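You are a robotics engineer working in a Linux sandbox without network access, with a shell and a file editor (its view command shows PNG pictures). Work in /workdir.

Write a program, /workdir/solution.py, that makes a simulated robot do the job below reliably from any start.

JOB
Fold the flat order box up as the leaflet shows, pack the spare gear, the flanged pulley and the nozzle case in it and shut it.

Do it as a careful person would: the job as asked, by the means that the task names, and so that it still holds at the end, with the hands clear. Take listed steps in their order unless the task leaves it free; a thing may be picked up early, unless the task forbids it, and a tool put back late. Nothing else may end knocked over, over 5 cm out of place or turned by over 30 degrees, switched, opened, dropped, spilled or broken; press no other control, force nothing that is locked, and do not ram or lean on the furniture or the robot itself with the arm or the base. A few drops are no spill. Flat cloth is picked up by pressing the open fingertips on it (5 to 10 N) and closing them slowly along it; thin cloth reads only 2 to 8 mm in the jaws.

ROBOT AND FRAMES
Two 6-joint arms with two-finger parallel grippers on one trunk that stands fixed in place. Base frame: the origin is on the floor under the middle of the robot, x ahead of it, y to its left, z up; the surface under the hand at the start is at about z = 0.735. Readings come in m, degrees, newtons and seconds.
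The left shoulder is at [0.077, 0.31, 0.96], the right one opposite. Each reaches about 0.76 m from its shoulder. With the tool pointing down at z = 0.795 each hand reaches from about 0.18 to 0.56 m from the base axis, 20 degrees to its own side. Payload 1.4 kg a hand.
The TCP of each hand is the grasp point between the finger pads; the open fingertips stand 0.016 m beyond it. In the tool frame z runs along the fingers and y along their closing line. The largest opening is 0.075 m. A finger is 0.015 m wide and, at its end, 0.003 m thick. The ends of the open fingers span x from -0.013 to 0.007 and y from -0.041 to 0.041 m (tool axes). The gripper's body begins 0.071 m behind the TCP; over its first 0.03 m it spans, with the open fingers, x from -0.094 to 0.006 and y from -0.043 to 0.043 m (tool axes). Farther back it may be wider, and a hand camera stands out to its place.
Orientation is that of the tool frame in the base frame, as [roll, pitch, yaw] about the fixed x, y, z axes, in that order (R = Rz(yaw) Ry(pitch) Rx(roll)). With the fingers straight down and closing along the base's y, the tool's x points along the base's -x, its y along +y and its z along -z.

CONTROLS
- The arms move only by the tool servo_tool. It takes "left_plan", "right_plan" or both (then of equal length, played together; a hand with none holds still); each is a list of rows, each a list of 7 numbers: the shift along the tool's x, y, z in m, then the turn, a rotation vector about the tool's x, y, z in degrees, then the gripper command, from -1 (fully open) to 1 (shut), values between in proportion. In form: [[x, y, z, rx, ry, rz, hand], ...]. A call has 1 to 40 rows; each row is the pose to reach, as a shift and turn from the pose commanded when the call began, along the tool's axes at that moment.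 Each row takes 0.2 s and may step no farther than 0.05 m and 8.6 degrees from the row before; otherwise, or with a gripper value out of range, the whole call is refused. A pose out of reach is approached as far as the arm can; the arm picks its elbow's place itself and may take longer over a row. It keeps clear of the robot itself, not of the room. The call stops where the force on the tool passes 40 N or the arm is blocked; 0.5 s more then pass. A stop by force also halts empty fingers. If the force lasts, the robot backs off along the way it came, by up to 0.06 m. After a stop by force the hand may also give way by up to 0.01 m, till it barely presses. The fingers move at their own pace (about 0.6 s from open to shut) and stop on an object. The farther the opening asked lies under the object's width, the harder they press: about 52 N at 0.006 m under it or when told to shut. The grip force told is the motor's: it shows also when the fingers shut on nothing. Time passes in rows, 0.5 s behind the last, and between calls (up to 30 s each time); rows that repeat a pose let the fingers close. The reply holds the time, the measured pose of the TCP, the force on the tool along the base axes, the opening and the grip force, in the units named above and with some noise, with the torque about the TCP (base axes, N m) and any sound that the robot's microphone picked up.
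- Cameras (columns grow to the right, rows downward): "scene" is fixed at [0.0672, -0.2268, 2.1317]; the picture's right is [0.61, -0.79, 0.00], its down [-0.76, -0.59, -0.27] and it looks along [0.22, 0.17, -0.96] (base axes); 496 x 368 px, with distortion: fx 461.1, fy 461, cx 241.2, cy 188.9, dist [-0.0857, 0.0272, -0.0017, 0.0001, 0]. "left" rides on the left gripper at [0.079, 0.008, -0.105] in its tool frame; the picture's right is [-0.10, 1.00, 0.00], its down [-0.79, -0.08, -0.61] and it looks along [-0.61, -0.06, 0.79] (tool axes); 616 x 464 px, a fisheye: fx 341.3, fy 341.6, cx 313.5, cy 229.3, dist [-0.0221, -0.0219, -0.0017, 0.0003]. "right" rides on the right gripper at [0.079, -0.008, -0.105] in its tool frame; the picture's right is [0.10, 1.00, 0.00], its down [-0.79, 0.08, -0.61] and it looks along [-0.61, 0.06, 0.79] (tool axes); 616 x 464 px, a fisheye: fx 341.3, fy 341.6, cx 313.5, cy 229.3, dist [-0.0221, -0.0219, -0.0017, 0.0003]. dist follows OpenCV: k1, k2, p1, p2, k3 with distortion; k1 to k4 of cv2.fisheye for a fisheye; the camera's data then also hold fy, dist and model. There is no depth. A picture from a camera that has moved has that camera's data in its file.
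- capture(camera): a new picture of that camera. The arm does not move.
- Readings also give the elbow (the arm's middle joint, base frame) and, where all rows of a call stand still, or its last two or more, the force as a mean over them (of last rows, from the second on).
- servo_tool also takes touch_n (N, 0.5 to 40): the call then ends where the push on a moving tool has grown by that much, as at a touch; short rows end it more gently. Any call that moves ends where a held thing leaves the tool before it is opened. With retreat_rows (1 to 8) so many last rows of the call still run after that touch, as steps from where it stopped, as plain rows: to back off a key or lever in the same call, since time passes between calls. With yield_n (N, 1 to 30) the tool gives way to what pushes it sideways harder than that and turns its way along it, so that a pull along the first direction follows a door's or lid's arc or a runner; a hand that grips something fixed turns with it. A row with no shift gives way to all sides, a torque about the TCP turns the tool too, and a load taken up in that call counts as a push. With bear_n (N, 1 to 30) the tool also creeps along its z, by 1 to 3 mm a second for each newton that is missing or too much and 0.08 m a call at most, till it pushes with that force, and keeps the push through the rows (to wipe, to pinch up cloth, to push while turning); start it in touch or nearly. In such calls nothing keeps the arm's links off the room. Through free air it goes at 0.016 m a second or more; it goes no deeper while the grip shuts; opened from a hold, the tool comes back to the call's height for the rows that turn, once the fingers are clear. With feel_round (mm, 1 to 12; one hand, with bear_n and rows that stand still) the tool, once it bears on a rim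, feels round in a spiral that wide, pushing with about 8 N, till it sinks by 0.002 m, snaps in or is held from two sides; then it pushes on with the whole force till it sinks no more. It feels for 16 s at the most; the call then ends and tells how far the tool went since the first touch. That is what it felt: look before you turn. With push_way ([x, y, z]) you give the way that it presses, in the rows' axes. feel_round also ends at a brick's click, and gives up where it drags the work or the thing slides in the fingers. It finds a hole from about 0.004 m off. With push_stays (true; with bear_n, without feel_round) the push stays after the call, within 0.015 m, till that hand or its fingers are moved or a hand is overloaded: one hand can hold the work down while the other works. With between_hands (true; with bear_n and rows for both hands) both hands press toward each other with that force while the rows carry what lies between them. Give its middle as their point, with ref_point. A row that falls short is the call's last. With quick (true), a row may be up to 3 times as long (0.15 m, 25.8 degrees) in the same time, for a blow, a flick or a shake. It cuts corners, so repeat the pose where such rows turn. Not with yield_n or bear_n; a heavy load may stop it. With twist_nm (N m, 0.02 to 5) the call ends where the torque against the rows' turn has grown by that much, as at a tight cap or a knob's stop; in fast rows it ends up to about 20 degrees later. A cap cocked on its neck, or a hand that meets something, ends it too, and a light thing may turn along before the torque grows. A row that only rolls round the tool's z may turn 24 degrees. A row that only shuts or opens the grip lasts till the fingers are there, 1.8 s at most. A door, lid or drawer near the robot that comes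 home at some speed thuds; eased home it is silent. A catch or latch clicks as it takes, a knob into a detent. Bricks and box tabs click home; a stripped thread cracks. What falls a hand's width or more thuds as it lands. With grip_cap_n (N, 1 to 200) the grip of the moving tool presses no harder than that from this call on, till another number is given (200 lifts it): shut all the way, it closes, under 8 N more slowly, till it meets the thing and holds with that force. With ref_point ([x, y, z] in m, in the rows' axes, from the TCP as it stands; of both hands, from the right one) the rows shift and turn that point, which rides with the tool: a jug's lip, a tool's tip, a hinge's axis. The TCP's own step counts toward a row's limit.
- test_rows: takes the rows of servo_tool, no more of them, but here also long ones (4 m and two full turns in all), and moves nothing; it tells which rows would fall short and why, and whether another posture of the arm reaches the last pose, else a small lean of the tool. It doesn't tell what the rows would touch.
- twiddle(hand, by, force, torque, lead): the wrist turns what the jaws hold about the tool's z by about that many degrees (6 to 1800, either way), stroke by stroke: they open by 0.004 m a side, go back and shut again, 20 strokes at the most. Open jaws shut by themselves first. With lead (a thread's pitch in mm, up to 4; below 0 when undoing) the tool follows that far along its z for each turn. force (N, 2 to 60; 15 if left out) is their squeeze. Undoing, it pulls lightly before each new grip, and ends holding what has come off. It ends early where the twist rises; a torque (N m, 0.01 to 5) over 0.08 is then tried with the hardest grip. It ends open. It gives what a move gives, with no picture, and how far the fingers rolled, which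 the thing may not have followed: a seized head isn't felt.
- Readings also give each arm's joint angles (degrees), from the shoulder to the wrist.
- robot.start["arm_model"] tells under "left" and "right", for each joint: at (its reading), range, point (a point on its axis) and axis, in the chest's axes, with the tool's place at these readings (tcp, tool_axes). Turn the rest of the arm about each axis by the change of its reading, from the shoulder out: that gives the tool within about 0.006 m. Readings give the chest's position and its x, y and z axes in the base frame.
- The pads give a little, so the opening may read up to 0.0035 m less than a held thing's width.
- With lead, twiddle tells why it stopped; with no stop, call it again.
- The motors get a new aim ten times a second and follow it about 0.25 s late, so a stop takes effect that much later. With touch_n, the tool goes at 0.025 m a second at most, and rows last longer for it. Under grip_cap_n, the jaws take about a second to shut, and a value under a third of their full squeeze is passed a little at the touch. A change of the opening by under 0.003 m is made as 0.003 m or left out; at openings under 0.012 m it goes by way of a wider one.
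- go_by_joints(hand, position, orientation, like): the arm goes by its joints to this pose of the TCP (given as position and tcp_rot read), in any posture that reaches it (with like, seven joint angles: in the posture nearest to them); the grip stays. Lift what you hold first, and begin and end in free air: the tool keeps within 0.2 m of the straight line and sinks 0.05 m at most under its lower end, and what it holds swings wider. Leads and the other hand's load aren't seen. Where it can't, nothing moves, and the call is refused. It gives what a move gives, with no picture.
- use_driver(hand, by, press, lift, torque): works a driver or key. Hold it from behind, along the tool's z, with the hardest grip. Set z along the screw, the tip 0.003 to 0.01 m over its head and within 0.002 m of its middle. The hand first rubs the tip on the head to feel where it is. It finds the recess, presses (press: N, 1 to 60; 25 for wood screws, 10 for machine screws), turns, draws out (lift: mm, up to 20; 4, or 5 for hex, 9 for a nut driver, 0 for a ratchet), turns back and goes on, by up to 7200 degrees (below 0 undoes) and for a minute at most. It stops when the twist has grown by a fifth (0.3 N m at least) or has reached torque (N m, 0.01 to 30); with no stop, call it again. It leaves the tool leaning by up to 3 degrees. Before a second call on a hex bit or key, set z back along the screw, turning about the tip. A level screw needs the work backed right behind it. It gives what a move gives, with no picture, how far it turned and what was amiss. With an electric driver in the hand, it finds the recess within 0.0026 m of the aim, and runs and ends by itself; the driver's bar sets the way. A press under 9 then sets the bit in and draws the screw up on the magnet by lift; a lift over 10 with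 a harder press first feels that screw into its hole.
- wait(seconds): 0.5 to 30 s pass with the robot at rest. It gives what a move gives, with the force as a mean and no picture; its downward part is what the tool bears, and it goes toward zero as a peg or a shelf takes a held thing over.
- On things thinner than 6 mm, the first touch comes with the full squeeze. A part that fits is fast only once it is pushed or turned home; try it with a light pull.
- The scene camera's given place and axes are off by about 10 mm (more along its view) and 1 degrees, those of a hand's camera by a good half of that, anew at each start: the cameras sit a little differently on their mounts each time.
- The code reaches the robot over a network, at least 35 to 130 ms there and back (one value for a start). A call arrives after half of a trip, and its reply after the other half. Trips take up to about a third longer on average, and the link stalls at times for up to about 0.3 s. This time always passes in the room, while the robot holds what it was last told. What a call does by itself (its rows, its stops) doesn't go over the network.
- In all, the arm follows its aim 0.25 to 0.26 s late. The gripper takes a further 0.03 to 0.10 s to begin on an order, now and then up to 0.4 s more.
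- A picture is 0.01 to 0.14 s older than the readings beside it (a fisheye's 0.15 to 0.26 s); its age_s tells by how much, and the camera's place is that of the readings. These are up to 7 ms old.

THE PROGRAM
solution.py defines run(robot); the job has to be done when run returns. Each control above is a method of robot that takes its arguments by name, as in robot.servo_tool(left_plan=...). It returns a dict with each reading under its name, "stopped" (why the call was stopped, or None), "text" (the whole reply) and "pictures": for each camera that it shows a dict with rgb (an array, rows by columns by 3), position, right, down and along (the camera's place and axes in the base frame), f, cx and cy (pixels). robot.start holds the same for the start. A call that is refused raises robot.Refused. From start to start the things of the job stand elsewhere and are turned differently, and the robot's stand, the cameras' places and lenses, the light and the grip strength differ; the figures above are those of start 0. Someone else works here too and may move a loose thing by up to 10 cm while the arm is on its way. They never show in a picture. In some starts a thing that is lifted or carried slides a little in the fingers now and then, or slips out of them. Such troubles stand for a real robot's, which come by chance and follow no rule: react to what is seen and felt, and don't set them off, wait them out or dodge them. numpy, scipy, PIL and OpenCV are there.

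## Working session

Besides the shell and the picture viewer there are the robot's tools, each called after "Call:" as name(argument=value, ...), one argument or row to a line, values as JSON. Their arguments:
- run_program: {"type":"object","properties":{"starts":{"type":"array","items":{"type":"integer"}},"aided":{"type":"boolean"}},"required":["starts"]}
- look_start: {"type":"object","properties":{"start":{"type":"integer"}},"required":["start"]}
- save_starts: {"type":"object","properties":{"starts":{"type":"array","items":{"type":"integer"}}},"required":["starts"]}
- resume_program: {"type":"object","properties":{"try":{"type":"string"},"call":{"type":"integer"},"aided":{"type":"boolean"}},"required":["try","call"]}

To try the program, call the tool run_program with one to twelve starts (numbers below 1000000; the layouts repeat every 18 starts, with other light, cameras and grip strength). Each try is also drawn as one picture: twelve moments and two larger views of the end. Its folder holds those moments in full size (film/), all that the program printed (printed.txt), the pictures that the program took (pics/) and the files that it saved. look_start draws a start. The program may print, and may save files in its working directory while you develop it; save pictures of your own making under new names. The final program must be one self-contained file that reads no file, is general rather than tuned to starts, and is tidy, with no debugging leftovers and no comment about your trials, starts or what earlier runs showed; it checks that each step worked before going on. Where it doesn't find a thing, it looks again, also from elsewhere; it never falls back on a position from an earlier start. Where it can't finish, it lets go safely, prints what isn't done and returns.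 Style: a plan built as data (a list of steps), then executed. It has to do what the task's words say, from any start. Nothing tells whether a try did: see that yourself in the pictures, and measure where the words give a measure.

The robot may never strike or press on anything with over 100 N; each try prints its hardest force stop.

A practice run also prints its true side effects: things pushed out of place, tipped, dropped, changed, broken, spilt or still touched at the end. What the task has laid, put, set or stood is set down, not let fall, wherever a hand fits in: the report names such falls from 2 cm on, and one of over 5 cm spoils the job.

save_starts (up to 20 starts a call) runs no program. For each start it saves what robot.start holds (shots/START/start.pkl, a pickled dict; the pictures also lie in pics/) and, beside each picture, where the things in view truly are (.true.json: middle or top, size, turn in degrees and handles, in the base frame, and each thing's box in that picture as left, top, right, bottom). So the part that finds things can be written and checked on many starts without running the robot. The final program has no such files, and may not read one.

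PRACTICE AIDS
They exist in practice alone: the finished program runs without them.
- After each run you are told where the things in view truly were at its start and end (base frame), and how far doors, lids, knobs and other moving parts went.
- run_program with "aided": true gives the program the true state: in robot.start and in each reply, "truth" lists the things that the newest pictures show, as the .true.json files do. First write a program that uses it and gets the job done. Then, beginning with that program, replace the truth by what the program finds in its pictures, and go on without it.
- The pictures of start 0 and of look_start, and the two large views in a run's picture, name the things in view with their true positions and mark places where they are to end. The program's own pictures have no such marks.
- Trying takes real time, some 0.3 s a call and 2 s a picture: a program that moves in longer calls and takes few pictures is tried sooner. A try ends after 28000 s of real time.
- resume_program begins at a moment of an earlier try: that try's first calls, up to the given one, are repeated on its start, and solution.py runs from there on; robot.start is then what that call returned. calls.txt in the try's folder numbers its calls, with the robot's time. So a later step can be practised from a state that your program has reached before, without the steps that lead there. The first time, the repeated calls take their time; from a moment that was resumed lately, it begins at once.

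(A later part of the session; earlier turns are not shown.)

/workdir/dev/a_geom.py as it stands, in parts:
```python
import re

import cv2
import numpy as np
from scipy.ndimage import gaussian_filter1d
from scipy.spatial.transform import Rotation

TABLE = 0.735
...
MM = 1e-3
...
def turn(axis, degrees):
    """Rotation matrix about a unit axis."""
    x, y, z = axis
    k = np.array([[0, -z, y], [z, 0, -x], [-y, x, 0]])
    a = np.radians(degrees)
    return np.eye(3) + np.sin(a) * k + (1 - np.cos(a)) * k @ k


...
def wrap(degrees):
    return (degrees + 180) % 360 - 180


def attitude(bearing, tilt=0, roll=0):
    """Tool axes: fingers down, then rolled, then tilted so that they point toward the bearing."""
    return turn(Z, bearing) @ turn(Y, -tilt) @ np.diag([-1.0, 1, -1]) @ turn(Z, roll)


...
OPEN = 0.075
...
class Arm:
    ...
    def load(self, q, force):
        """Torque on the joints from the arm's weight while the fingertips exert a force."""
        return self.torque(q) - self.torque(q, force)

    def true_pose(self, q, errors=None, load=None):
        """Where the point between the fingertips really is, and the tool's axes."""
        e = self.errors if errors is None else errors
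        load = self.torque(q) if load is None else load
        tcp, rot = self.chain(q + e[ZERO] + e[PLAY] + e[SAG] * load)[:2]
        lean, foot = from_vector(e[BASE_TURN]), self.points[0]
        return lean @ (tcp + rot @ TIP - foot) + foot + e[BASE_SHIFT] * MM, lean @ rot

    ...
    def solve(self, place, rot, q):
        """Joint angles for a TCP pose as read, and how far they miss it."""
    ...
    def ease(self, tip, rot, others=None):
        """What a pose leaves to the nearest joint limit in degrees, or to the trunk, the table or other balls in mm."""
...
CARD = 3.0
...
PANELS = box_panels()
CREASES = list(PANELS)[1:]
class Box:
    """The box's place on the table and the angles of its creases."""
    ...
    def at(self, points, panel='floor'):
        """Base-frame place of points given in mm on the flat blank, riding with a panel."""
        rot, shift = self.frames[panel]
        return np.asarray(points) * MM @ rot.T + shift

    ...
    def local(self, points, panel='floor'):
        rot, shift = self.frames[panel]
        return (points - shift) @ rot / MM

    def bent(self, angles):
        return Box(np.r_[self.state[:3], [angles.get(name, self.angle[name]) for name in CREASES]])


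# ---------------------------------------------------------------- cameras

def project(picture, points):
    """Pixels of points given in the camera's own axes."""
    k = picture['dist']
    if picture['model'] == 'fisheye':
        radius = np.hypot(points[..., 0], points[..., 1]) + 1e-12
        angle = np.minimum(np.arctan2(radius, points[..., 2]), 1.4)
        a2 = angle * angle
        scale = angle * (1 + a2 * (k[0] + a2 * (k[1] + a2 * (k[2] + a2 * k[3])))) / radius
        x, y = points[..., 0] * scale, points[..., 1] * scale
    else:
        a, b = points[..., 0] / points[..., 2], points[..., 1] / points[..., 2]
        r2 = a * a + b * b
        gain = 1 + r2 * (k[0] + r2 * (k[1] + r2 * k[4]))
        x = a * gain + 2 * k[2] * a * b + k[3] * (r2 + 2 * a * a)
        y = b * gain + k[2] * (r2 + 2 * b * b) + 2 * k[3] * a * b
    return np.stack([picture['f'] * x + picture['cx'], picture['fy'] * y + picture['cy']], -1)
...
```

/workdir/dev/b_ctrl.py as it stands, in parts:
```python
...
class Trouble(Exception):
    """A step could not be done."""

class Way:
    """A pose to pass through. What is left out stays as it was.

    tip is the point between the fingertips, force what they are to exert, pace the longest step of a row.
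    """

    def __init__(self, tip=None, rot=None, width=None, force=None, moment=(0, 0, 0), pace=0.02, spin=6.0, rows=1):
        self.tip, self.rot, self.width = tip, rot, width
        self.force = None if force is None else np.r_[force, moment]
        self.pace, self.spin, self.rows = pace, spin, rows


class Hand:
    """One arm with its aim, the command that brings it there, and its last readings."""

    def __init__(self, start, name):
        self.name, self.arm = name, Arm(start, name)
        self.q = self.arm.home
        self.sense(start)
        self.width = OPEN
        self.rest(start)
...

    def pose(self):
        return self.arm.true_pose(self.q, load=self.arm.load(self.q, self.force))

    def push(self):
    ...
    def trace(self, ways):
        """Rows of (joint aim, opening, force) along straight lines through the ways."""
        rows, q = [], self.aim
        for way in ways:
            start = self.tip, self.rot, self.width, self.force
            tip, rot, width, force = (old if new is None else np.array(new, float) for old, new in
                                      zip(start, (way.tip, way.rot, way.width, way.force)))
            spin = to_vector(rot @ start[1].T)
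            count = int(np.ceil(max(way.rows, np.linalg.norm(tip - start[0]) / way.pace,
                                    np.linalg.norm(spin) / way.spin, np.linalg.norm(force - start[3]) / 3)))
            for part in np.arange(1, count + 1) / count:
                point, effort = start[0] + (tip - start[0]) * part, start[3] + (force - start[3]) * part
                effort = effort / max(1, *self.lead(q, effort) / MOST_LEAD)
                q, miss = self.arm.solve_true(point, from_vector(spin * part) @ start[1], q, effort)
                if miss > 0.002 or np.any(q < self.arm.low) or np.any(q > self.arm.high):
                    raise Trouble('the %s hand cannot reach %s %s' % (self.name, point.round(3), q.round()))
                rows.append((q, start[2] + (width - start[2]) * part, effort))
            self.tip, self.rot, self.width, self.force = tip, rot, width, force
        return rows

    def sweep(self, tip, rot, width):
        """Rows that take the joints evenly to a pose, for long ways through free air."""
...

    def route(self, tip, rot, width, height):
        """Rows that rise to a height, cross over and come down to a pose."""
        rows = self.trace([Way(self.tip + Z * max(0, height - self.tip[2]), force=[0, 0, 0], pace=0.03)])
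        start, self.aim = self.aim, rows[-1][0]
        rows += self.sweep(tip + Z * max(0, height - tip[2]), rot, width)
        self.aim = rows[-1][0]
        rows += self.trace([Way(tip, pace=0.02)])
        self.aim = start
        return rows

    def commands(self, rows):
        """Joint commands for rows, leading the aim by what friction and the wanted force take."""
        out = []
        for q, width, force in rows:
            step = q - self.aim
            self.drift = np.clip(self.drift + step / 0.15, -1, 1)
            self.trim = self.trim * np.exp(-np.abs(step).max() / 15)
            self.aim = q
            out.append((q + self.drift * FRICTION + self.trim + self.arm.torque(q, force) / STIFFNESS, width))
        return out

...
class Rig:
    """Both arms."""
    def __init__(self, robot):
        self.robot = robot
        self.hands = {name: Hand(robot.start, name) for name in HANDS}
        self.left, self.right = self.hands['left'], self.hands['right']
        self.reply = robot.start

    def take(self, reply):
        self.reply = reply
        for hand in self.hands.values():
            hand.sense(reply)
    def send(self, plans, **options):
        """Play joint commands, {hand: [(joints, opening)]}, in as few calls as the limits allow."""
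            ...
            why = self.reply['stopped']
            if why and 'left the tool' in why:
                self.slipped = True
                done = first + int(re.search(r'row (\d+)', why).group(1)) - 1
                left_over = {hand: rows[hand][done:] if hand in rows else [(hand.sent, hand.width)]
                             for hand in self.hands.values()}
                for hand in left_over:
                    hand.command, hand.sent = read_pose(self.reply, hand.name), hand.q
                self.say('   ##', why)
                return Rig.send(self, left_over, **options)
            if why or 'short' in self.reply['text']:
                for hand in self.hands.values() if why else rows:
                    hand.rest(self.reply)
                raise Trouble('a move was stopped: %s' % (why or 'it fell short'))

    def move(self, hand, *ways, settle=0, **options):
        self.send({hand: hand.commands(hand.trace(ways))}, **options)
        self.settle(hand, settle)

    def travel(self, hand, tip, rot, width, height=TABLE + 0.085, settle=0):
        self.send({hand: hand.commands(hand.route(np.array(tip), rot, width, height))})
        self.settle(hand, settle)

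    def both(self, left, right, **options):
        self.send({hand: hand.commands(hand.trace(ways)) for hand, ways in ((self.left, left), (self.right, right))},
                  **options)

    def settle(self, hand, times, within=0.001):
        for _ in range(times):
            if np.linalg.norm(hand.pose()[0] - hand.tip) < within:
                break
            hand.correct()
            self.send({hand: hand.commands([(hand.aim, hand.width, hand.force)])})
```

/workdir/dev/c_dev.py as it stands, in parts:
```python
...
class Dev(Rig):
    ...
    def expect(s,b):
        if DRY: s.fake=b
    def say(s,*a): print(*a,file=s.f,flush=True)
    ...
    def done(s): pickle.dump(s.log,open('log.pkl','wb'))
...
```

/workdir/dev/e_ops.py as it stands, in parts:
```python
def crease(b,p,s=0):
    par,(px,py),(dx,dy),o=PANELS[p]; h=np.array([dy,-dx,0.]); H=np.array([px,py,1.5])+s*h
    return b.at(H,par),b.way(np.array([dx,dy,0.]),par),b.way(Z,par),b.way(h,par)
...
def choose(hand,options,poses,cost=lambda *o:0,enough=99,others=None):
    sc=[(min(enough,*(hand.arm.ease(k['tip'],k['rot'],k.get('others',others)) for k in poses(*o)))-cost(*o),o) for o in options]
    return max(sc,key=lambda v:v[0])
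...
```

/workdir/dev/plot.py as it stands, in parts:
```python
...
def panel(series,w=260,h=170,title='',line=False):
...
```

```bash
mkdir -p /workdir/src && cd /workdir/src && cp ../dev/a_geom.py 1_geom.py && python3 - <<'P'
s=open('1_geom.py').read()
s=s.replace('''import re

import cv2
import numpy as np
from scipy.ndimage import gaussian_filter1d
from scipy.spatial.transform import Rotation
''','''"""Fold up a flat mailer box, pack three parts in it and shut it.

The hand cameras keep a model of the box (its place and the angle of every crease) and of the arms' errors up to
date. PLAN lists the steps, each with the place where the box has to lie and the check that tells it is done.
"""
import re
from dataclasses import dataclass, replace
from itertools import product

import cv2
import numpy as np
from scipy.ndimage import gaussian_filter1d, maximum_filter1d
from scipy.spatial.transform import Rotation
''')
s=s.replace('''def attitude(bearing''','''def polar(degrees):
    return np.array([np.cos(np.radians(degrees)), np.sin(np.radians(degrees))])


def frame(closing, pointing):
    """Tool axes from the fingers' closing line and the way they point."""
    return np.array([np.cross(closing, pointing), closing, pointing]).T


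def attitude(bearing''')
s=s.replace('''        return Box(np.r_[self.state[:3], [angles.get(name, self.angle[name]) for name in CREASES]])
''','''        return Box(np.r_[self.state[:3], [angles.get(name, self.angle[name]) for name in CREASES]])

    def offset(self, place):
        """The way from here to a place, as x and y in mm and a turn in degrees."""
        return np.r_[np.subtract(place[:2], self.state[:2]), wrap(place[2] - self.yaw)]

    def toward(self, place, part=1):
        return Box(np.r_[self.state[:3] + part * self.offset(place), self.state[3:]])

    def hinge(self, panel, along=0):
        """A point on a panel's crease, the way the panel would extend if flat, its parent's normal, the axis."""
        parent, (px, py), (dx, dy), _ = PANELS[panel]
        axis = np.array([dy, -dx, 0])
        return (self.at([px, py, CARD / 2] + along * axis, parent),
                *(self.way(direction, parent) for direction in ([dx, dy, 0], Z, axis)))

    def top(self):
        return max(self.at(np.c_[outline, np.zeros(len(outline))], name)[:, 2].max()
                   for name, (*_, outline) in PANELS.items())
''')
open('1_geom.py','w').write(s)
s=open('../dev/b_ctrl.py').read()
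a=s.index('class Way:'); b=s.index('class Hand:')
s=s[:a]+'''@dataclass
class Way:
    """A pose to pass through. What is left out stays as it was.

    tip is the point between the fingertips, force what they are to exert, pace the longest step of a row.
    """
    tip: object = None
    rot: object = None
    width: float = None
    force: object = None
    moment: object = (0, 0, 0)
    pace: float = 0.02
    spin: float = 6.0
    rows: int = 1

    def but(self, **changes):
        return replace(self, **changes)

    def back(self, distance):
        return self.but(tip=self.tip - self.rot[:, 2] * distance)

    def up(self, height):
        return self.but(tip=self.tip + Z * height)


'''+s[b:]
s=s.replace('''            tip, rot, width, force = (old if new is None else np.array(new, float) for old, new in
                                      zip(start, (way.tip, way.rot, way.width, way.force)))
''','''            given = way.tip, way.rot, way.width, None if way.force is None else np.r_[way.force, way.moment]
            tip, rot, width, force = (old if new is None else np.array(new, float) for old, new in zip(start, given))
''')
s=s.replace("raise Trouble('the %s hand cannot reach %s %s' % (self.name, point.round(3), q.round()))","raise Trouble('the %s hand cannot reach %s' % (self.name, point.round(3)))")
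s=s.replace('''    def pose(self):
        return self.arm.true_pose(self.q, load=self.arm.load(self.q, self.force))
''','''    def learn(self, errors):
        """Take over a better estimate of the arm's errors; the joints' aim stays."""
        self.arm.errors = errors
        self.tip, self.rot = self.arm.true_pose(self.aim, load=self.arm.load(self.aim, self.force))

    def pose(self):
        return self.arm.true_pose(self.q, load=self.arm.load(self.q, self.force))

    def way(self):
        return Way(self.tip, self.rot)
''')
a=s.index('    def route('); b=s.index('    def commands(')
s=s[:a]+'''    def above(self, way, height):
        """The pose raised to a height, or as far toward it as the arm reaches."""
        rise = max(0, height - way.tip[2])
        while rise > 0.01 and self.arm.ease(way.tip + Z * rise, way.rot) < 4:
            rise -= 0.01
        return way.up(rise)

    def route(self, way, height):
        """Rows that rise to a height, cross over and come down to a pose."""
        rows = self.trace([self.above(self.way(), height).but(force=[0, 0, 0], pace=0.03)])
        start, self.aim = self.aim, rows[-1][0]
        try:
            rows += self.sweep(self.above(way, height).tip, way.rot, self.width if way.width is None else way.width)
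            self.aim = rows[-1][0]
            return rows + self.trace([Way(way.tip)])
        finally:
            self.aim = start

'''+s[b:]
s=s.replace("                self.say('   ##', why)\n","").replace("return Rig.send(self, left_over, **options)","return self.send(left_over, **options)")
s=s.replace('''        self.reply = robot.start

    def take(self, reply):
        self.reply = reply
''','''        self.reply, self.slipped, self.clicks = robot.start, False, 0

    def take(self, reply):
        self.reply = reply
        self.clicks += reply['text'].count('click')
''')
a=s.index('    def travel('); b=s.index('    def both(')
s=s[:a]+'''    def travel(self, hand, way, height, settle=0):
        self.send({hand: hand.commands(hand.route(way, height))})
        self.settle(hand, settle)

'''+s[b:]
open('2_move.py','w').write(s)
P
cat > 4_steps.py <<'E'


# ---------------------------------------------------------------- poses on the box

SLACK = [0, 0, 0]


def sole(rot):
    """How far the lowest corner of the shut fingertips lies under the point between them."""
    return -min((rot @ [x, y, 0])[2] for x in (-0.007, 0.005) for y in (-0.0025, 0.0025))


def touch_pose(box, spot, bearing, tilt, roll=0):
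    """Fingertips set down on a spot (x, y, z in the box's frame)."""
    rot = attitude(box.yaw + bearing, tilt, roll)
    return Way(box.at(spot) + Z * sole(rot), rot)


def pinch_pose(box, panel, angle, along, out, lean, flip):
    """Fingers on both faces of a panel, pointing at its crease."""
    hinge, flat, normal, axis = box.hinge(panel, along)
    outward, normal = turn(axis, angle) @ flat, turn(axis, angle) @ normal
    return Way(hinge + outward * out * MM, frame(normal * flip, turn(normal, lean) @ -outward))


def front_pose(box, point, tilt, gap, lean, force=(0, 0), moment=0):
    """Fingers astride the front wall, the inner one at a point (mm inward of the front crease, and up)."""
    across, pointing = box.way(turn(X, tilt) @ Y), box.way(turn(X, tilt) @ -Z)
    tip = box.at([0, point[0] + PANELS['front'][1][1], point[1]]) - across * gap * MM / 2
    return Way(tip, frame(-across, turn(across, lean) @ pointing), gap * MM, box.way(np.r_[0, force]),
               box.way(-X) * moment, pace=0.006)


def tipped(box, way, angle):
    """A pose that rides with the tray as it is tipped over its front edge."""
    tilt, edge = turn(box.way(X), angle), box.at([0, -78, 0])
    return way.but(tip=edge + tilt @ (way.tip - edge), rot=tilt @ way.rot)


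def wall_pose(box, press=0):
    """Fingers pinching the finished front wall."""
    return front_pose(box, (8.5, 22), 0, 10, 30).but(width=None, force=-press * Z, pace=0.02)


def flap_pose(box, angles, along, lean, flip):
    back, lid, flap = angles
    return pinch_pose(box.bent({'back': back, 'lid': lid}), 'flap', flap, along, 20, lean, flip)


def between(first, last, count):
    return [np.add(first, np.subtract(last, first) * part) for part in np.arange(1, count + 1) / count]


# ---------------------------------------------------------------- holding and moving the box

def steady(job, hand, spot, bearing, tilt, roll=0, press=9):
    """Hold the box down with shut fingertips."""
    if job.holds.get(hand) == spot:
        return
    job.release(hand)

    def pose():
        return touch_pose(job.box, spot, bearing, tilt, roll).but(width=0)

    job.near(hand, pose().up(0.015))
    job.move(hand, pose().but(pace=0.004), Way(force=-press * Z))
    job.holds[hand] = spot


def take_wall(job):
    """Hold the tray by its front wall with the left hand."""
    hand = job.left
    if job.holds.get(hand) != 'wall':
        job.release(hand)
        job.near(hand, wall_pose(job.box).back(0.045).but(width=0.04), height=TABLE + 0.085)
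        job.move(hand, wall_pose(job.box).but(pace=0.01), Way(width=0, rows=4))
        job.holds[hand] = 'wall'
    if not 0.006 < hand.gap < 0.016:
        raise Trouble('the left hand does not hold the front wall')


def carry_tray(job, place):
    job.park(job.right)
    take_wall(job)
    box = job.box
    job.move(job.left, *[wall_pose(box.toward(place, part), 0.5).but(spin=5) for part in np.linspace(0, 1, 6)],
             wall_pose(box.toward(place), 8))
    job.expect(place=place, shift=5)


def slide_blank(job, place):
    """Press the open fingertips on the floor and draw the card over the table."""
    hand = job.right
    job.park(job.left)
    job.release(hand)

    def pose(box, x, y, bearing, tilt):
        return touch_pose(box, (x, y, CARD), bearing, tilt).but(width=OPEN)

    option = job.choose(hand, product((0, 25), (0, 25), range(0, 360, 30), (0, 15)),
                        lambda *o: [pose(job.box.toward(place, part), *o) for part in (0, 0.5, 1)],
                        cost=lambda x, y, bearing, tilt: 0.1 * (x + y + tilt))
    job.near(hand, pose(job.box, *option).up(0.03), within=0.03)
    box = job.box
    start, end = pose(box, *option), pose(box.toward(place), *option)
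    pull = np.clip((end.tip - start.tip) * 300, -3, 3)
    job.move(hand, start.up(0.005).but(pace=0.01), start.but(pace=0.003), Way(force=-9 * Z),
             *[pose(box.toward(place, part), *option).but(force=pull - 9 * Z, pace=0.01, spin=4)
               for part in np.linspace(0, 1, 5)], Way(force=-9 * Z))
    job.move(hand, Way(force=SLACK), end.up(0.07))
    job.expect(place=place, shift=8)
    job.look(hand)


# ---------------------------------------------------------------- sides and ears

def rise(box, panel):
    return box.angle[panel] + (box.angle['inner'] if panel == 'top' else 0)


def prise(job, panel):
    """Start a panel off the table: one finger pins the card, the other grips the panel's edge, and the hand rocks."""
    hand, press, rock = job.right, 22, 33
    length, spots, inset = (53.2, (-18, 18), 2.5) if panel == 'top' else (48, (-45, 0, 45), 0)
    job.park(job.left)
    job.release(hand)
    start = np.radians(max(0, rise(job.box, panel)))
    behind = 69 - length * np.cos(start)

    def pose(angle, span, along, lean, flip, push=0, share=0, draw=0):
        hinge, flat, normal, axis = job.box.hinge(panel, along)
        across, up = turn(axis, angle) @ flat, turn(axis, angle) @ normal
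        pin = hinge + (normal * CARD / 2 - flat * (behind - inset)) * MM
        return Way(pin + across * span / 2, frame(across * flip, turn(across, lean) @ -up),
                   force=-push * Z - draw * flat, moment=np.cross(across * span * (share - 0.5), -push * Z))

    def span_at(angle):
        slope = np.arctan2(length * np.sin(start), behind + length * np.cos(start))
        sight = slope + np.radians(angle)
        return (behind * np.cos(sight) + np.sqrt(length ** 2 - (behind * np.sin(sight)) ** 2)) * np.cos(slope) * MM

    option = job.choose(hand, product(spots, (-15, -8, 0, 8, 15), (1, -1)),
                        lambda *o: [pose(angle, 0.07, *o) for angle in (0, rock)],
                        cost=lambda along, lean, flip: 0.4 * abs(lean), enough=25)
    job.near(hand, pose(-2.3, OPEN, *option).up(0.015 + length * MM * np.sin(start)).but(width=OPEN))
    down = pose(-2.3, OPEN, *option)
    job.move(hand, down.up(0.005).but(pace=0.006), settle=2)
    job.move(hand, down.but(pace=0.003), pose(-2.3, OPEN, *option, 5, 0.5), pose(-2.3, OPEN, *option, press, 0.4))
    job.move(hand, Way(width=0.05), pose(-2.3, 0.068, *option, press, 0.4).but(rows=3), grip_cap_n=10)
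    lead = hand.gap - span_at(0) - 0.005
    job.move(hand, *[pose(angle, span_at(angle), *option, press - 7 * max(0, 1.5 * angle / rock - 0.5), draw=4)
                     .but(width=span_at(angle) + lead, spin=9) for angle in np.linspace(0, rock, 9)])
    job.move(hand, Way(width=OPEN, force=SLACK),
             Way(hand.tip + Z * 0.05 + job.box.hinge(panel)[1] * 0.005, pose(10, 0.07, *option).rot), grip_cap_n=200)
    job.expect({'top': (8, 6), 'inner': (7, 4)} if panel == 'top' else {panel: (20 + 0.6 * np.degrees(start), 12)})
    job.look(hand)


def fold_side(job, panel):
    """Push a side up and far over with the shut fingers, and press it there until the crease has set."""
    hand = job.right
    job.release(hand)
    steady(job, job.left, (5, -105, CARD), 95, 48, -90, press=15)

    def pose(angle, along, tilt, lean, flip, start, press=0, clear=0):
        hinge, flat, normal, axis = job.box.hinge(panel, along)
        tilt, out = tilt * np.clip((110 - angle) / 40, 0, 1), 39 if angle < 80 else 42
        outward, inner = turn(axis, angle) @ flat, turn(axis, angle) @ normal
        across, up = turn(axis, tilt) @ flat, turn(axis, tilt) @ normal
        if angle >= 90 + tilt:
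            lever, tip = out, outward * out - inner * (2.5 + 1.5 * polar(angle)[1])
        else:
            lever, tip = 48, outward * 48 - inner * 1.5 + across * 3.5 - up * (48 - out)
        push = turn(axis, max(angle + 90, min(150, angle + 125))) @ flat
        moment = 0.14 * np.clip((angle - start) / (15 + 0.6 * start), 0, 1)
        return Way(hinge + (tip + across * clear) * MM, frame(across * flip, turn(across, lean) @ -up), 0,
                   push * moment / (lever * MM * (push @ inner)) + press * (turn(axis, 258) @ flat), pace=0.008)

    start = job.box.angle[panel]
    option = job.choose(hand, product((-20, 0, 20), (-10, 0, 10), (-15, 0, 15), (1, -1)),
                        lambda *o: [pose(angle, *o, start, clear=8) for angle in (start, 90, 145)],
                        cost=lambda along, tilt, lean, flip: 0.2 * abs(tilt + 10) + 0.1 * abs(lean) + 0.05 * abs(along))
    job.near(hand, pose(start, *option, start, clear=10).up(0.03))
    start = job.box.angle[panel]
    job.move(hand, pose(start, *option, start, clear=8), settle=1)
    job.move(hand, *[pose(angle, *option, start) for angle in np.linspace(start, 138, 10)],
             pose(142, *option, start, press=7).but(rows=2))
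    before, downward = hand.pose()[0], turn(job.box.hinge(panel)[3], 145) @ Z
    for _ in range(10):
        job.move(hand, pose(150, *option, start, press=21).but(rows=3))
        if (hand.pose()[0] - before) @ downward > 0.005:
            break
    job.move(hand, *[pose(angle, *option, start).but(force=SLACK, pace=0.012) for angle in (138, 120, 100, 80)],
             pose(75, *option, start).up(0.06).but(force=SLACK, pace=0.02))
    side = panel.split()[0]
    job.expect({panel: (87, 8), side + ' front ear': (-18, 16), side + ' back ear': (-18, 16)})
    job.look(hand)


def fold_ear(job, panel, lean, flip, farthest, hold):
    """Pinch an ear from above and roll it round its crease."""
    hand, side = job.right, PANELS[panel][0]
    job.release(hand)
    steady(job, job.left, *hold)

    def pose(angle):
        box = job.box.bent({side: 91})
        axis = box.hinge(panel)[3]
        upward = np.sign(axis[2])
        way = pinch_pose(box, panel, angle, 6 * upward, 45, 0, flip)
        closing = way.rot[:, 1]
        return way.but(rot=frame(closing, turn(closing * flip, lean) @ (-axis * upward)), spin=8)

    def entry():
        start = max(-4, job.box.angle[panel])
        return start, pose(start).but(width=min(OPEN, 0.036 + 0.002 * (start - job.box.angle[panel])), pace=0.01)

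    job.near(hand, entry()[1].up(0.04))
    start, way = entry()
    job.move(hand, way.up(0.03), way, Way(width=0, rows=5))
    job.move(hand, *[pose(angle) for angle in np.linspace(start, farthest, 12)])
    job.move(hand, *[pose(angle) for angle in np.linspace(farthest, 96, 6)], Way(width=0.02, rows=3),
             pose(96).up(0.055))
    job.expect({panel: (84, 10)})
    job.look(hand)


# ---------------------------------------------------------------- the double front wall

FRONT_MOMENT, TOP_MOMENT = 0.19, 0.125


def strip_point(front, curl, out):
    """A point on the outside of the inner wall, seen along the creases, in mm from the front crease."""
    top = front + min(90, max(0.7 * curl, curl - 13))
    return ([0, CARD / 2] + 48 * polar(180 - front) + 7 * polar(180 - top) + out * polar(180 - front - curl)
            + CARD / 2 * polar(270 - front - curl))


def moment_of(lever, force):
    return (lever[1] * force[0] - lever[0] * force[1]) * MM


def pin_floor(job):
    job.release(job.left)
    steady(job, job.right, (0, 38, CARD), -102, 35, press=18)


def curl_front(job):
    """Push the inner wall up by its edge, so that it stays standing."""
    hand = job.left
    pin_floor(job)

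    def path():
        def edge(curl, depth, push, tilt=20, clear=0):
            point = strip_point(0, curl, 46.2) + depth * polar(tilt - 90) - [3.3 + clear, 0]
            return front_pose(job.box, point, tilt, 0, 12, (push, 0))

        start = rise(job.box, 'top')
        rising = [edge(start, 4.5, 0, clear=8), edge(start, 4.5, 1.5)]
        rising += [edge(*row) for row in ((22, 4.5, 4.5), (35, 5, 6), (50, 6, 6), (62, 8, 5.5, 14)) if row[0] > start]
        return rising + [front_pose(job.box, (y, z), 5, 0, 12, force) for y, z, force in (
            (-58, 36, (5, -1.5)), (-46, 34, (5, -1)), (-34, 32, (4.5, -1)), (-24, 30, (4, -1.5)),
            (-45, 32, (1.5, 0)), (-65, 32, (0, 0)), (-80, 32, (0, 0)))]

    job.near(hand, path()[0].up(0.025))
    ways = path()
    job.move(hand, ways[0].up(0.01), settle=2)
    job.move(hand, ways[0].but(pace=0.004), settle=1)
    job.move(hand, *ways[1:], Way(ways[-1].tip + Z * 0.06 - job.box.way(Y) * 0.02))
    job.expect({'top': (58, 12), 'inner': (3, 3), 'front': (1, 4)})
    job.look(hand)


def lift_front(job):
    """Pinch the standing inner wall and draw the front wall up by it."""
    hand = job.left
    pin_floor(job)

    def path():
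        start, ways = rise(job.box, 'top'), []
        for front, slope, share in ((0, start, 0), (15, start + 12, 1), (30, 82, 1), (45, 89, 1), (60, 93, 1),
                                    (78, 95, 1), (55, 92, 0.4), (38, 90, 0)):
            point = strip_point(front, slope - front, 26) - CARD / 2 * polar(270 - slope)
            spring = TOP_MOMENT * (slope - front - start) / 67
            force = polar(90 - front) * (FRONT_MOMENT * share - spring) / 0.048
            ways.append(front_pose(job.box, point, 90 - slope, 0, 20, force,
                                   spring - moment_of(point - 48 * polar(180 - front), force)))
        return ways

    job.near(hand, path()[0].back(0.04).but(width=0.03))
    ways = path()
    job.move(hand, ways[0].but(width=0.03, pace=0.008), Way(width=0, rows=4))
    job.move(hand, *ways[1:])
    job.move(hand, Way(width=0.04, force=SLACK, rows=3), hand.way().up(0.06))
    job.expect({'front': (36, 10), 'top': (58, 10), 'inner': (3, 3)})
    job.look(hand)


def roll_front(job):
    """Stand the front wall up and roll the inner wall over the ears with one finger, then squeeze the two together."""
    hand, out = job.left, 38
    pin_floor(job)

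    def path():
        front, curl, ways = job.box.angle['front'], rise(job.box, 'top'), []
        for now, bent in (front - 3, curl - 8), (front + 11, curl + 10), (62, 70), (72, 82), (82, 90):
            point = strip_point(now, bent, out) - [1.25 * (1 + polar(now + bent)[1]), 0]
            levers = point - [0, CARD / 2] - 51 * polar(177 - now), point
            force = np.linalg.solve([[moment_of(lever, axis) for axis in np.eye(2)] for lever in levers],
                                    [0.14 * np.clip((bent - curl) / 45, 0, 1), FRONT_MOMENT * max(0, now - front) / 55])
            ways.append(front_pose(job.box, point, 0, 48, 20, force))
        for slope, push in (5, 5), (15, 8), (30, 9), (45, 7), (60, 5), (75, 3), (84, 1):
            point = [7, 49.5] + out * polar(-slope) + CARD / 2 * polar(90 - slope)
            ways.append(front_pose(job.box, point, 0, point[0] + CARD / 2, 20, (2, -push)))
        return ways

    job.near(hand, path()[0].up(0.04))
    ways, bias = path(), np.zeros(3)
    job.move(hand, ways[0].but(pace=0.015), settle=1)
    for index, way in enumerate(ways[1:]):
        job.move(hand, way.but(tip=way.tip + bias))
        bias = np.clip(bias + 0.5 * (way.tip - hand.pose()[0]), -0.01, 0.01) * (1 if index < 3 else Z)
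    for cap in 25, 12, 6:
        job.move(hand, Way(width=0, force=-2 * Z, rows=5), grip_cap_n=cap)
    job.move(hand, Way(width=0.03, force=SLACK, rows=3), hand.way().up(0.08), grip_cap_n=200)
    job.expect({'front': (89, 8), 'top': (82, 5), 'inner': (95, 12), 'right side': (89, 2), 'left side': (89, 2),
                'right front ear': (90, 2), 'left front ear': (90, 2)})
    job.look(hand)


def seat_tabs(job):
    """Press on the top of the front wall until its tabs click into the floor."""
    hand = job.left
    job.park(job.right)
    job.release(hand)

    def pose(*option):
        return touch_pose(job.box, (0, -72, 52), *option).but(width=0)

    option = job.choose(hand, product((0, 180), (0, 10, 20), (-90, 90)), lambda *o: [pose(*o)],
                        cost=lambda bearing, tilt, roll: 0.3 * tilt)
    job.near(hand, pose(*option).up(0.02))
    job.move(hand, pose(*option).up(0.008), settle=2)
    job.move(hand, pose(*option).but(pace=0.004), Way(force=-15 * Z, rows=5), Way(force=-25 * Z, rows=4), Way(rows=2))
    job.move(hand, Way(force=SLACK), pose(*option).up(0.04))
    if job.clicks >= 2:
        job.expect({'front': (89.5, 0.5), 'top': (90, 0.5), 'inner': (89, 0.5)})


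# ---------------------------------------------------------------- the lid

def lid_angles(box):
    return np.array([box.angle[name] for name in ('back', 'lid', 'flap')])


def raise_lid(job):
    """Tip the tray to get the lid off the table, pinch the flap and set the creases of the back wall and the lid."""
    left, right, tip = job.left, job.right, 32
    path = ((92, 4, -6), (0, -1.5, 2)), ((20, 86, -16), (0, -1, -7)), ((45, 42, 0), SLACK)
    job.park(right)
    take_wall(job)
    box = job.box
    option = job.choose(right, product((0, 25, 50), (-45, -30, -15, 0), (1, -1)),
                        lambda *o: [tipped(box, flap_pose(box, (0, 0, 15), *o), tip).back(0.04)]
                        + [flap_pose(box, angles, *o) for angles, _ in path],
                        cost=lambda along, lean, flip: 0.1 * abs(lean))
    entry = tipped(box, flap_pose(box, (0, 0, 12), *option), tip - 2).but(width=0.07, pace=0.01)
    job.travel(right, entry.back(0.045), TABLE + 0.085)
    job.move(left, tipped(box, wall_pose(box), tip).but(spin=4), settle=1)
    job.move(right, entry, Way(width=0, rows=4))
    parts = np.linspace(0, 1, 8)
    job.both([tipped(box, wall_pose(box, 5 * part ** 2), tip * (1 - part)) for part in parts],
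             [tipped(box, flap_pose(box, (45 * part, 0, 12 * (1 - part)), *option), (tip - 2) * (1 - part))
              .but(spin=9, pace=0.04) for part in parts])
    now = (45, 0, 0)
    for angles, force in path:
        job.move(right, *[flap_pose(box, step, *option).but(force=push) for step, push in
                          zip(between(now, angles, 5), between(right.force[:3], box.way(force), 5))])
        now = angles
    job.move(right, Way(width=0.04, rows=3), right.way().up(0.05))
    job.expect({'back': (36, 10), 'lid': (41, 10), 'flap': (0, 5)})
    job.view(right, 'lid')


def fold_wing(job, panel):
    """Pinch a wing of the standing lid from above and roll it round its crease."""
    hand = job.right
    take_wall(job)

    def pose(angle, lean, flip):
        axis = job.box.hinge(panel)[3]
        upward = np.sign(axis @ job.box.way(Y, 'lid'))
        way = pinch_pose(job.box, panel, angle, 34 * upward, 28, 0, flip)
        closing = way.rot[:, 1]
        return way.but(rot=frame(closing, turn(closing * flip, lean * upward) @ (-axis * upward)), spin=8)

    start = job.box.angle[panel]
    option = job.choose(hand, product((0, 8, 15), (1, -1)),
                        lambda *o: [pose(start, *o).back(0.06)] + [pose(angle, *o) for angle in (start, 80, 158)],
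                        cost=lambda lean, flip: -0.2 * lean, enough=15)
    job.near(hand, pose(start, *option).back(0.045).but(width=0.06), within=0.02)
    start = job.box.angle[panel]
    job.move(hand, pose(start, *option).but(pace=0.01), Way(width=0, rows=4))
    job.move(hand, *[pose(angle, *option) for angle in np.linspace(start, 158, 13)])
    job.move(hand, *[pose(angle, *option) for angle in np.linspace(158, 93, 6)], Way(width=0.015, rows=3),
             pose(93, *option).up(0.055))
    job.expect({panel: (78, 12)}, loosen={'back': 3, 'lid': 3})
    job.look(hand)


def nip_wing(job, panel):
    """Push a wing flat against the lid and nip the two together, so that it stays folded past square."""
    hand = job.right
    take_wall(job)

    def path():
        hinge, flat, normal, _ = job.box.hinge(panel)
        up = job.box.way(Y, 'lid')
        return [Way(hinge + (up * 35 + flat * (out + 5.5) + normal * (high - gap / 2)) * MM,
                    frame(np.cross(up, flat), -up), gap * MM, -push * flat, pace=0.006, rows=2)
                for out, high, gap, push in ((20, 29, 46, 0), (4, 29, 46, 0.5), (-8, 28, 46, 1.7), (-22, 26, 44, 2.6),
                                             (-24, 24, 25, 2.6), (-24, 14, 15, 1.5), (-24, 3, 0, 0))]

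    job.near(hand, path()[0].back(0.045), within=0.02)
    ways = path()
    job.move(hand, ways[0].but(pace=0.01), *ways[1:], Way(rows=6))
    job.move(hand, *[way.but(force=SLACK, pace=0.008) for way in ways[-2::-1]], Way(ways[0].tip + Z * 0.055))
    job.expect({panel: (93, 8)}, loosen={'back': 4, 'lid': 4})
    job.look(hand)


def fold_flap(job):
    """Pinch the flap and bend it over while the lid leans back."""
    hand, path = job.right, (((23, 19, 116), 2.5), ((37, 37, 54), 0))
    take_wall(job)

    def entry(*option):
        return flap_pose(job.box, lid_angles(job.box), *option).but(width=0.06, pace=0.01)

    option = job.choose(hand, product((-25, 0), (-55, -45, -30), (1, -1)),
                        lambda *o: [entry(*o).back(0.04), flap_pose(job.box, path[0][0], *o),
                                    flap_pose(job.box, path[1][0], *o).back(0.04)],
                        cost=lambda along, lean, flip: 0.1 * abs(lean) + 0.05 * abs(along), enough=15)
    job.near(hand, entry(*option).but(tip=entry(*option).tip + job.box.way(Y, 'flap') * 0.04), within=0.02)
    box, now = job.box, lid_angles(job.box)
    job.move(hand, entry(*option), Way(width=0, rows=4))
    for angles, pull in path:
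        job.move(hand, *[flap_pose(box, step, *option).but(force=force) for step, force in zip(
            between(now, angles, 7), between(hand.force[:3], box.way(np.r_[0, polar(42)]) * pull, 7))])
        now = angles
    job.move(hand, Way(width=0.05, rows=4), hand.way().back(0.05), hand.way().back(0.06).up(0.04))
    job.expect({'flap': (54, 10), 'back': (32, 5), 'lid': (39, 6)})
    job.look(hand)


def shut_lid(job):
    """The right hand lowers the lid and braces the back wall while the left tucks the flap in."""
    left, right, span = job.left, job.right, 0.062

    def lid_pose(back, lid, tilt, press=0, brace=0):
        box = job.box.bent({'back': back, 'lid': lid})
        across, pointing = box.way(turn(X, -tilt) @ Y), box.way(turn(X, -tilt) @ -Z)
        return Way(box.at([0, 179.5, 0], 'lid') + across * (span / 2 + 0.001), frame(-across, pointing), span,
                   box.way(Z, 'lid') * press - box.way(Y) * brace, pace=0.006)

    def nudge_pose(y, z, push=0):
        return Way(job.box.at([0, y, z]), attitude(job.box.yaw + 90, 55), 0.04, job.box.way([0, push, -0.2 * push]))

    def tuck_pose(gape, flap, push, clear=0):
        box = job.box.bent({'back': 89, 'lid': 91 - gape, 'flap': flap})
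        _, y, z = box.local(box.at([0, 288.3, -clear], 'flap'))
        return nudge_pose(y - 4, z - 3, push).but(pace=0.005, rows=2)

    job.release(left)
    job.near(left, nudge_pose(-105, 45), height=TABLE + 0.085)
    job.move(left, nudge_pose(-95, 32), nudge_pose(-82, 32).but(pace=0.005))
    behind = job.box.way(Y)
    start = lid_pose(*lid_angles(job.box)[:2], 48)
    job.near(right, start.but(tip=start.tip + behind * 0.075 + Z * 0.04), height=TABLE + 0.15, within=0.02)
    back, lid, flap = lid_angles(job.box)
    start = lid_pose(back, lid, 48)
    job.move(right, Way(start.tip + behind * 0.015), settle=1)
    job.move(right, lid_pose(back, lid, 50), lid_pose(max(55, back), lid + 5, 45, 1.5), lid_pose(72, 48, 40, 2),
             lid_pose(85, 55, 35, 2.5), lid_pose(89, 62, 32, 2.7), lid_pose(89, 70, 31, 3))
    job.move(left, nudge_pose(-105, 35), tuck_pose(21, 66, 0, 14), settle=1)
    for gape, flap, push in (21, 70, 1), (21, 85, 3.3), (20, 103, 5.3), (16, 103, 5.3), (12, 102, 5):
        job.both([tuck_pose(gape, flap, push)], [lid_pose(89, 91 - gape, 30, 3, push).but(rows=2)])
    job.both([nudge_pose(-85, 62).but(pace=0.005)], [lid_pose(89, 82, 30, 6).but(rows=3)])
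    job.move(right, lid_pose(89, 90, 28, 6).but(pace=0.003), Way(rows=2))
    job.both([nudge_pose(-130, 100)], [Way(force=SLACK), right.way().back(0.07)])
    job.expect({'back': (87, 3), 'lid': (90, 8), 'flap': (88, 8), 'right back ear': (89, 2), 'left back ear': (89, 2)})
    job.look(right)
E
```

```text
(no output)
```

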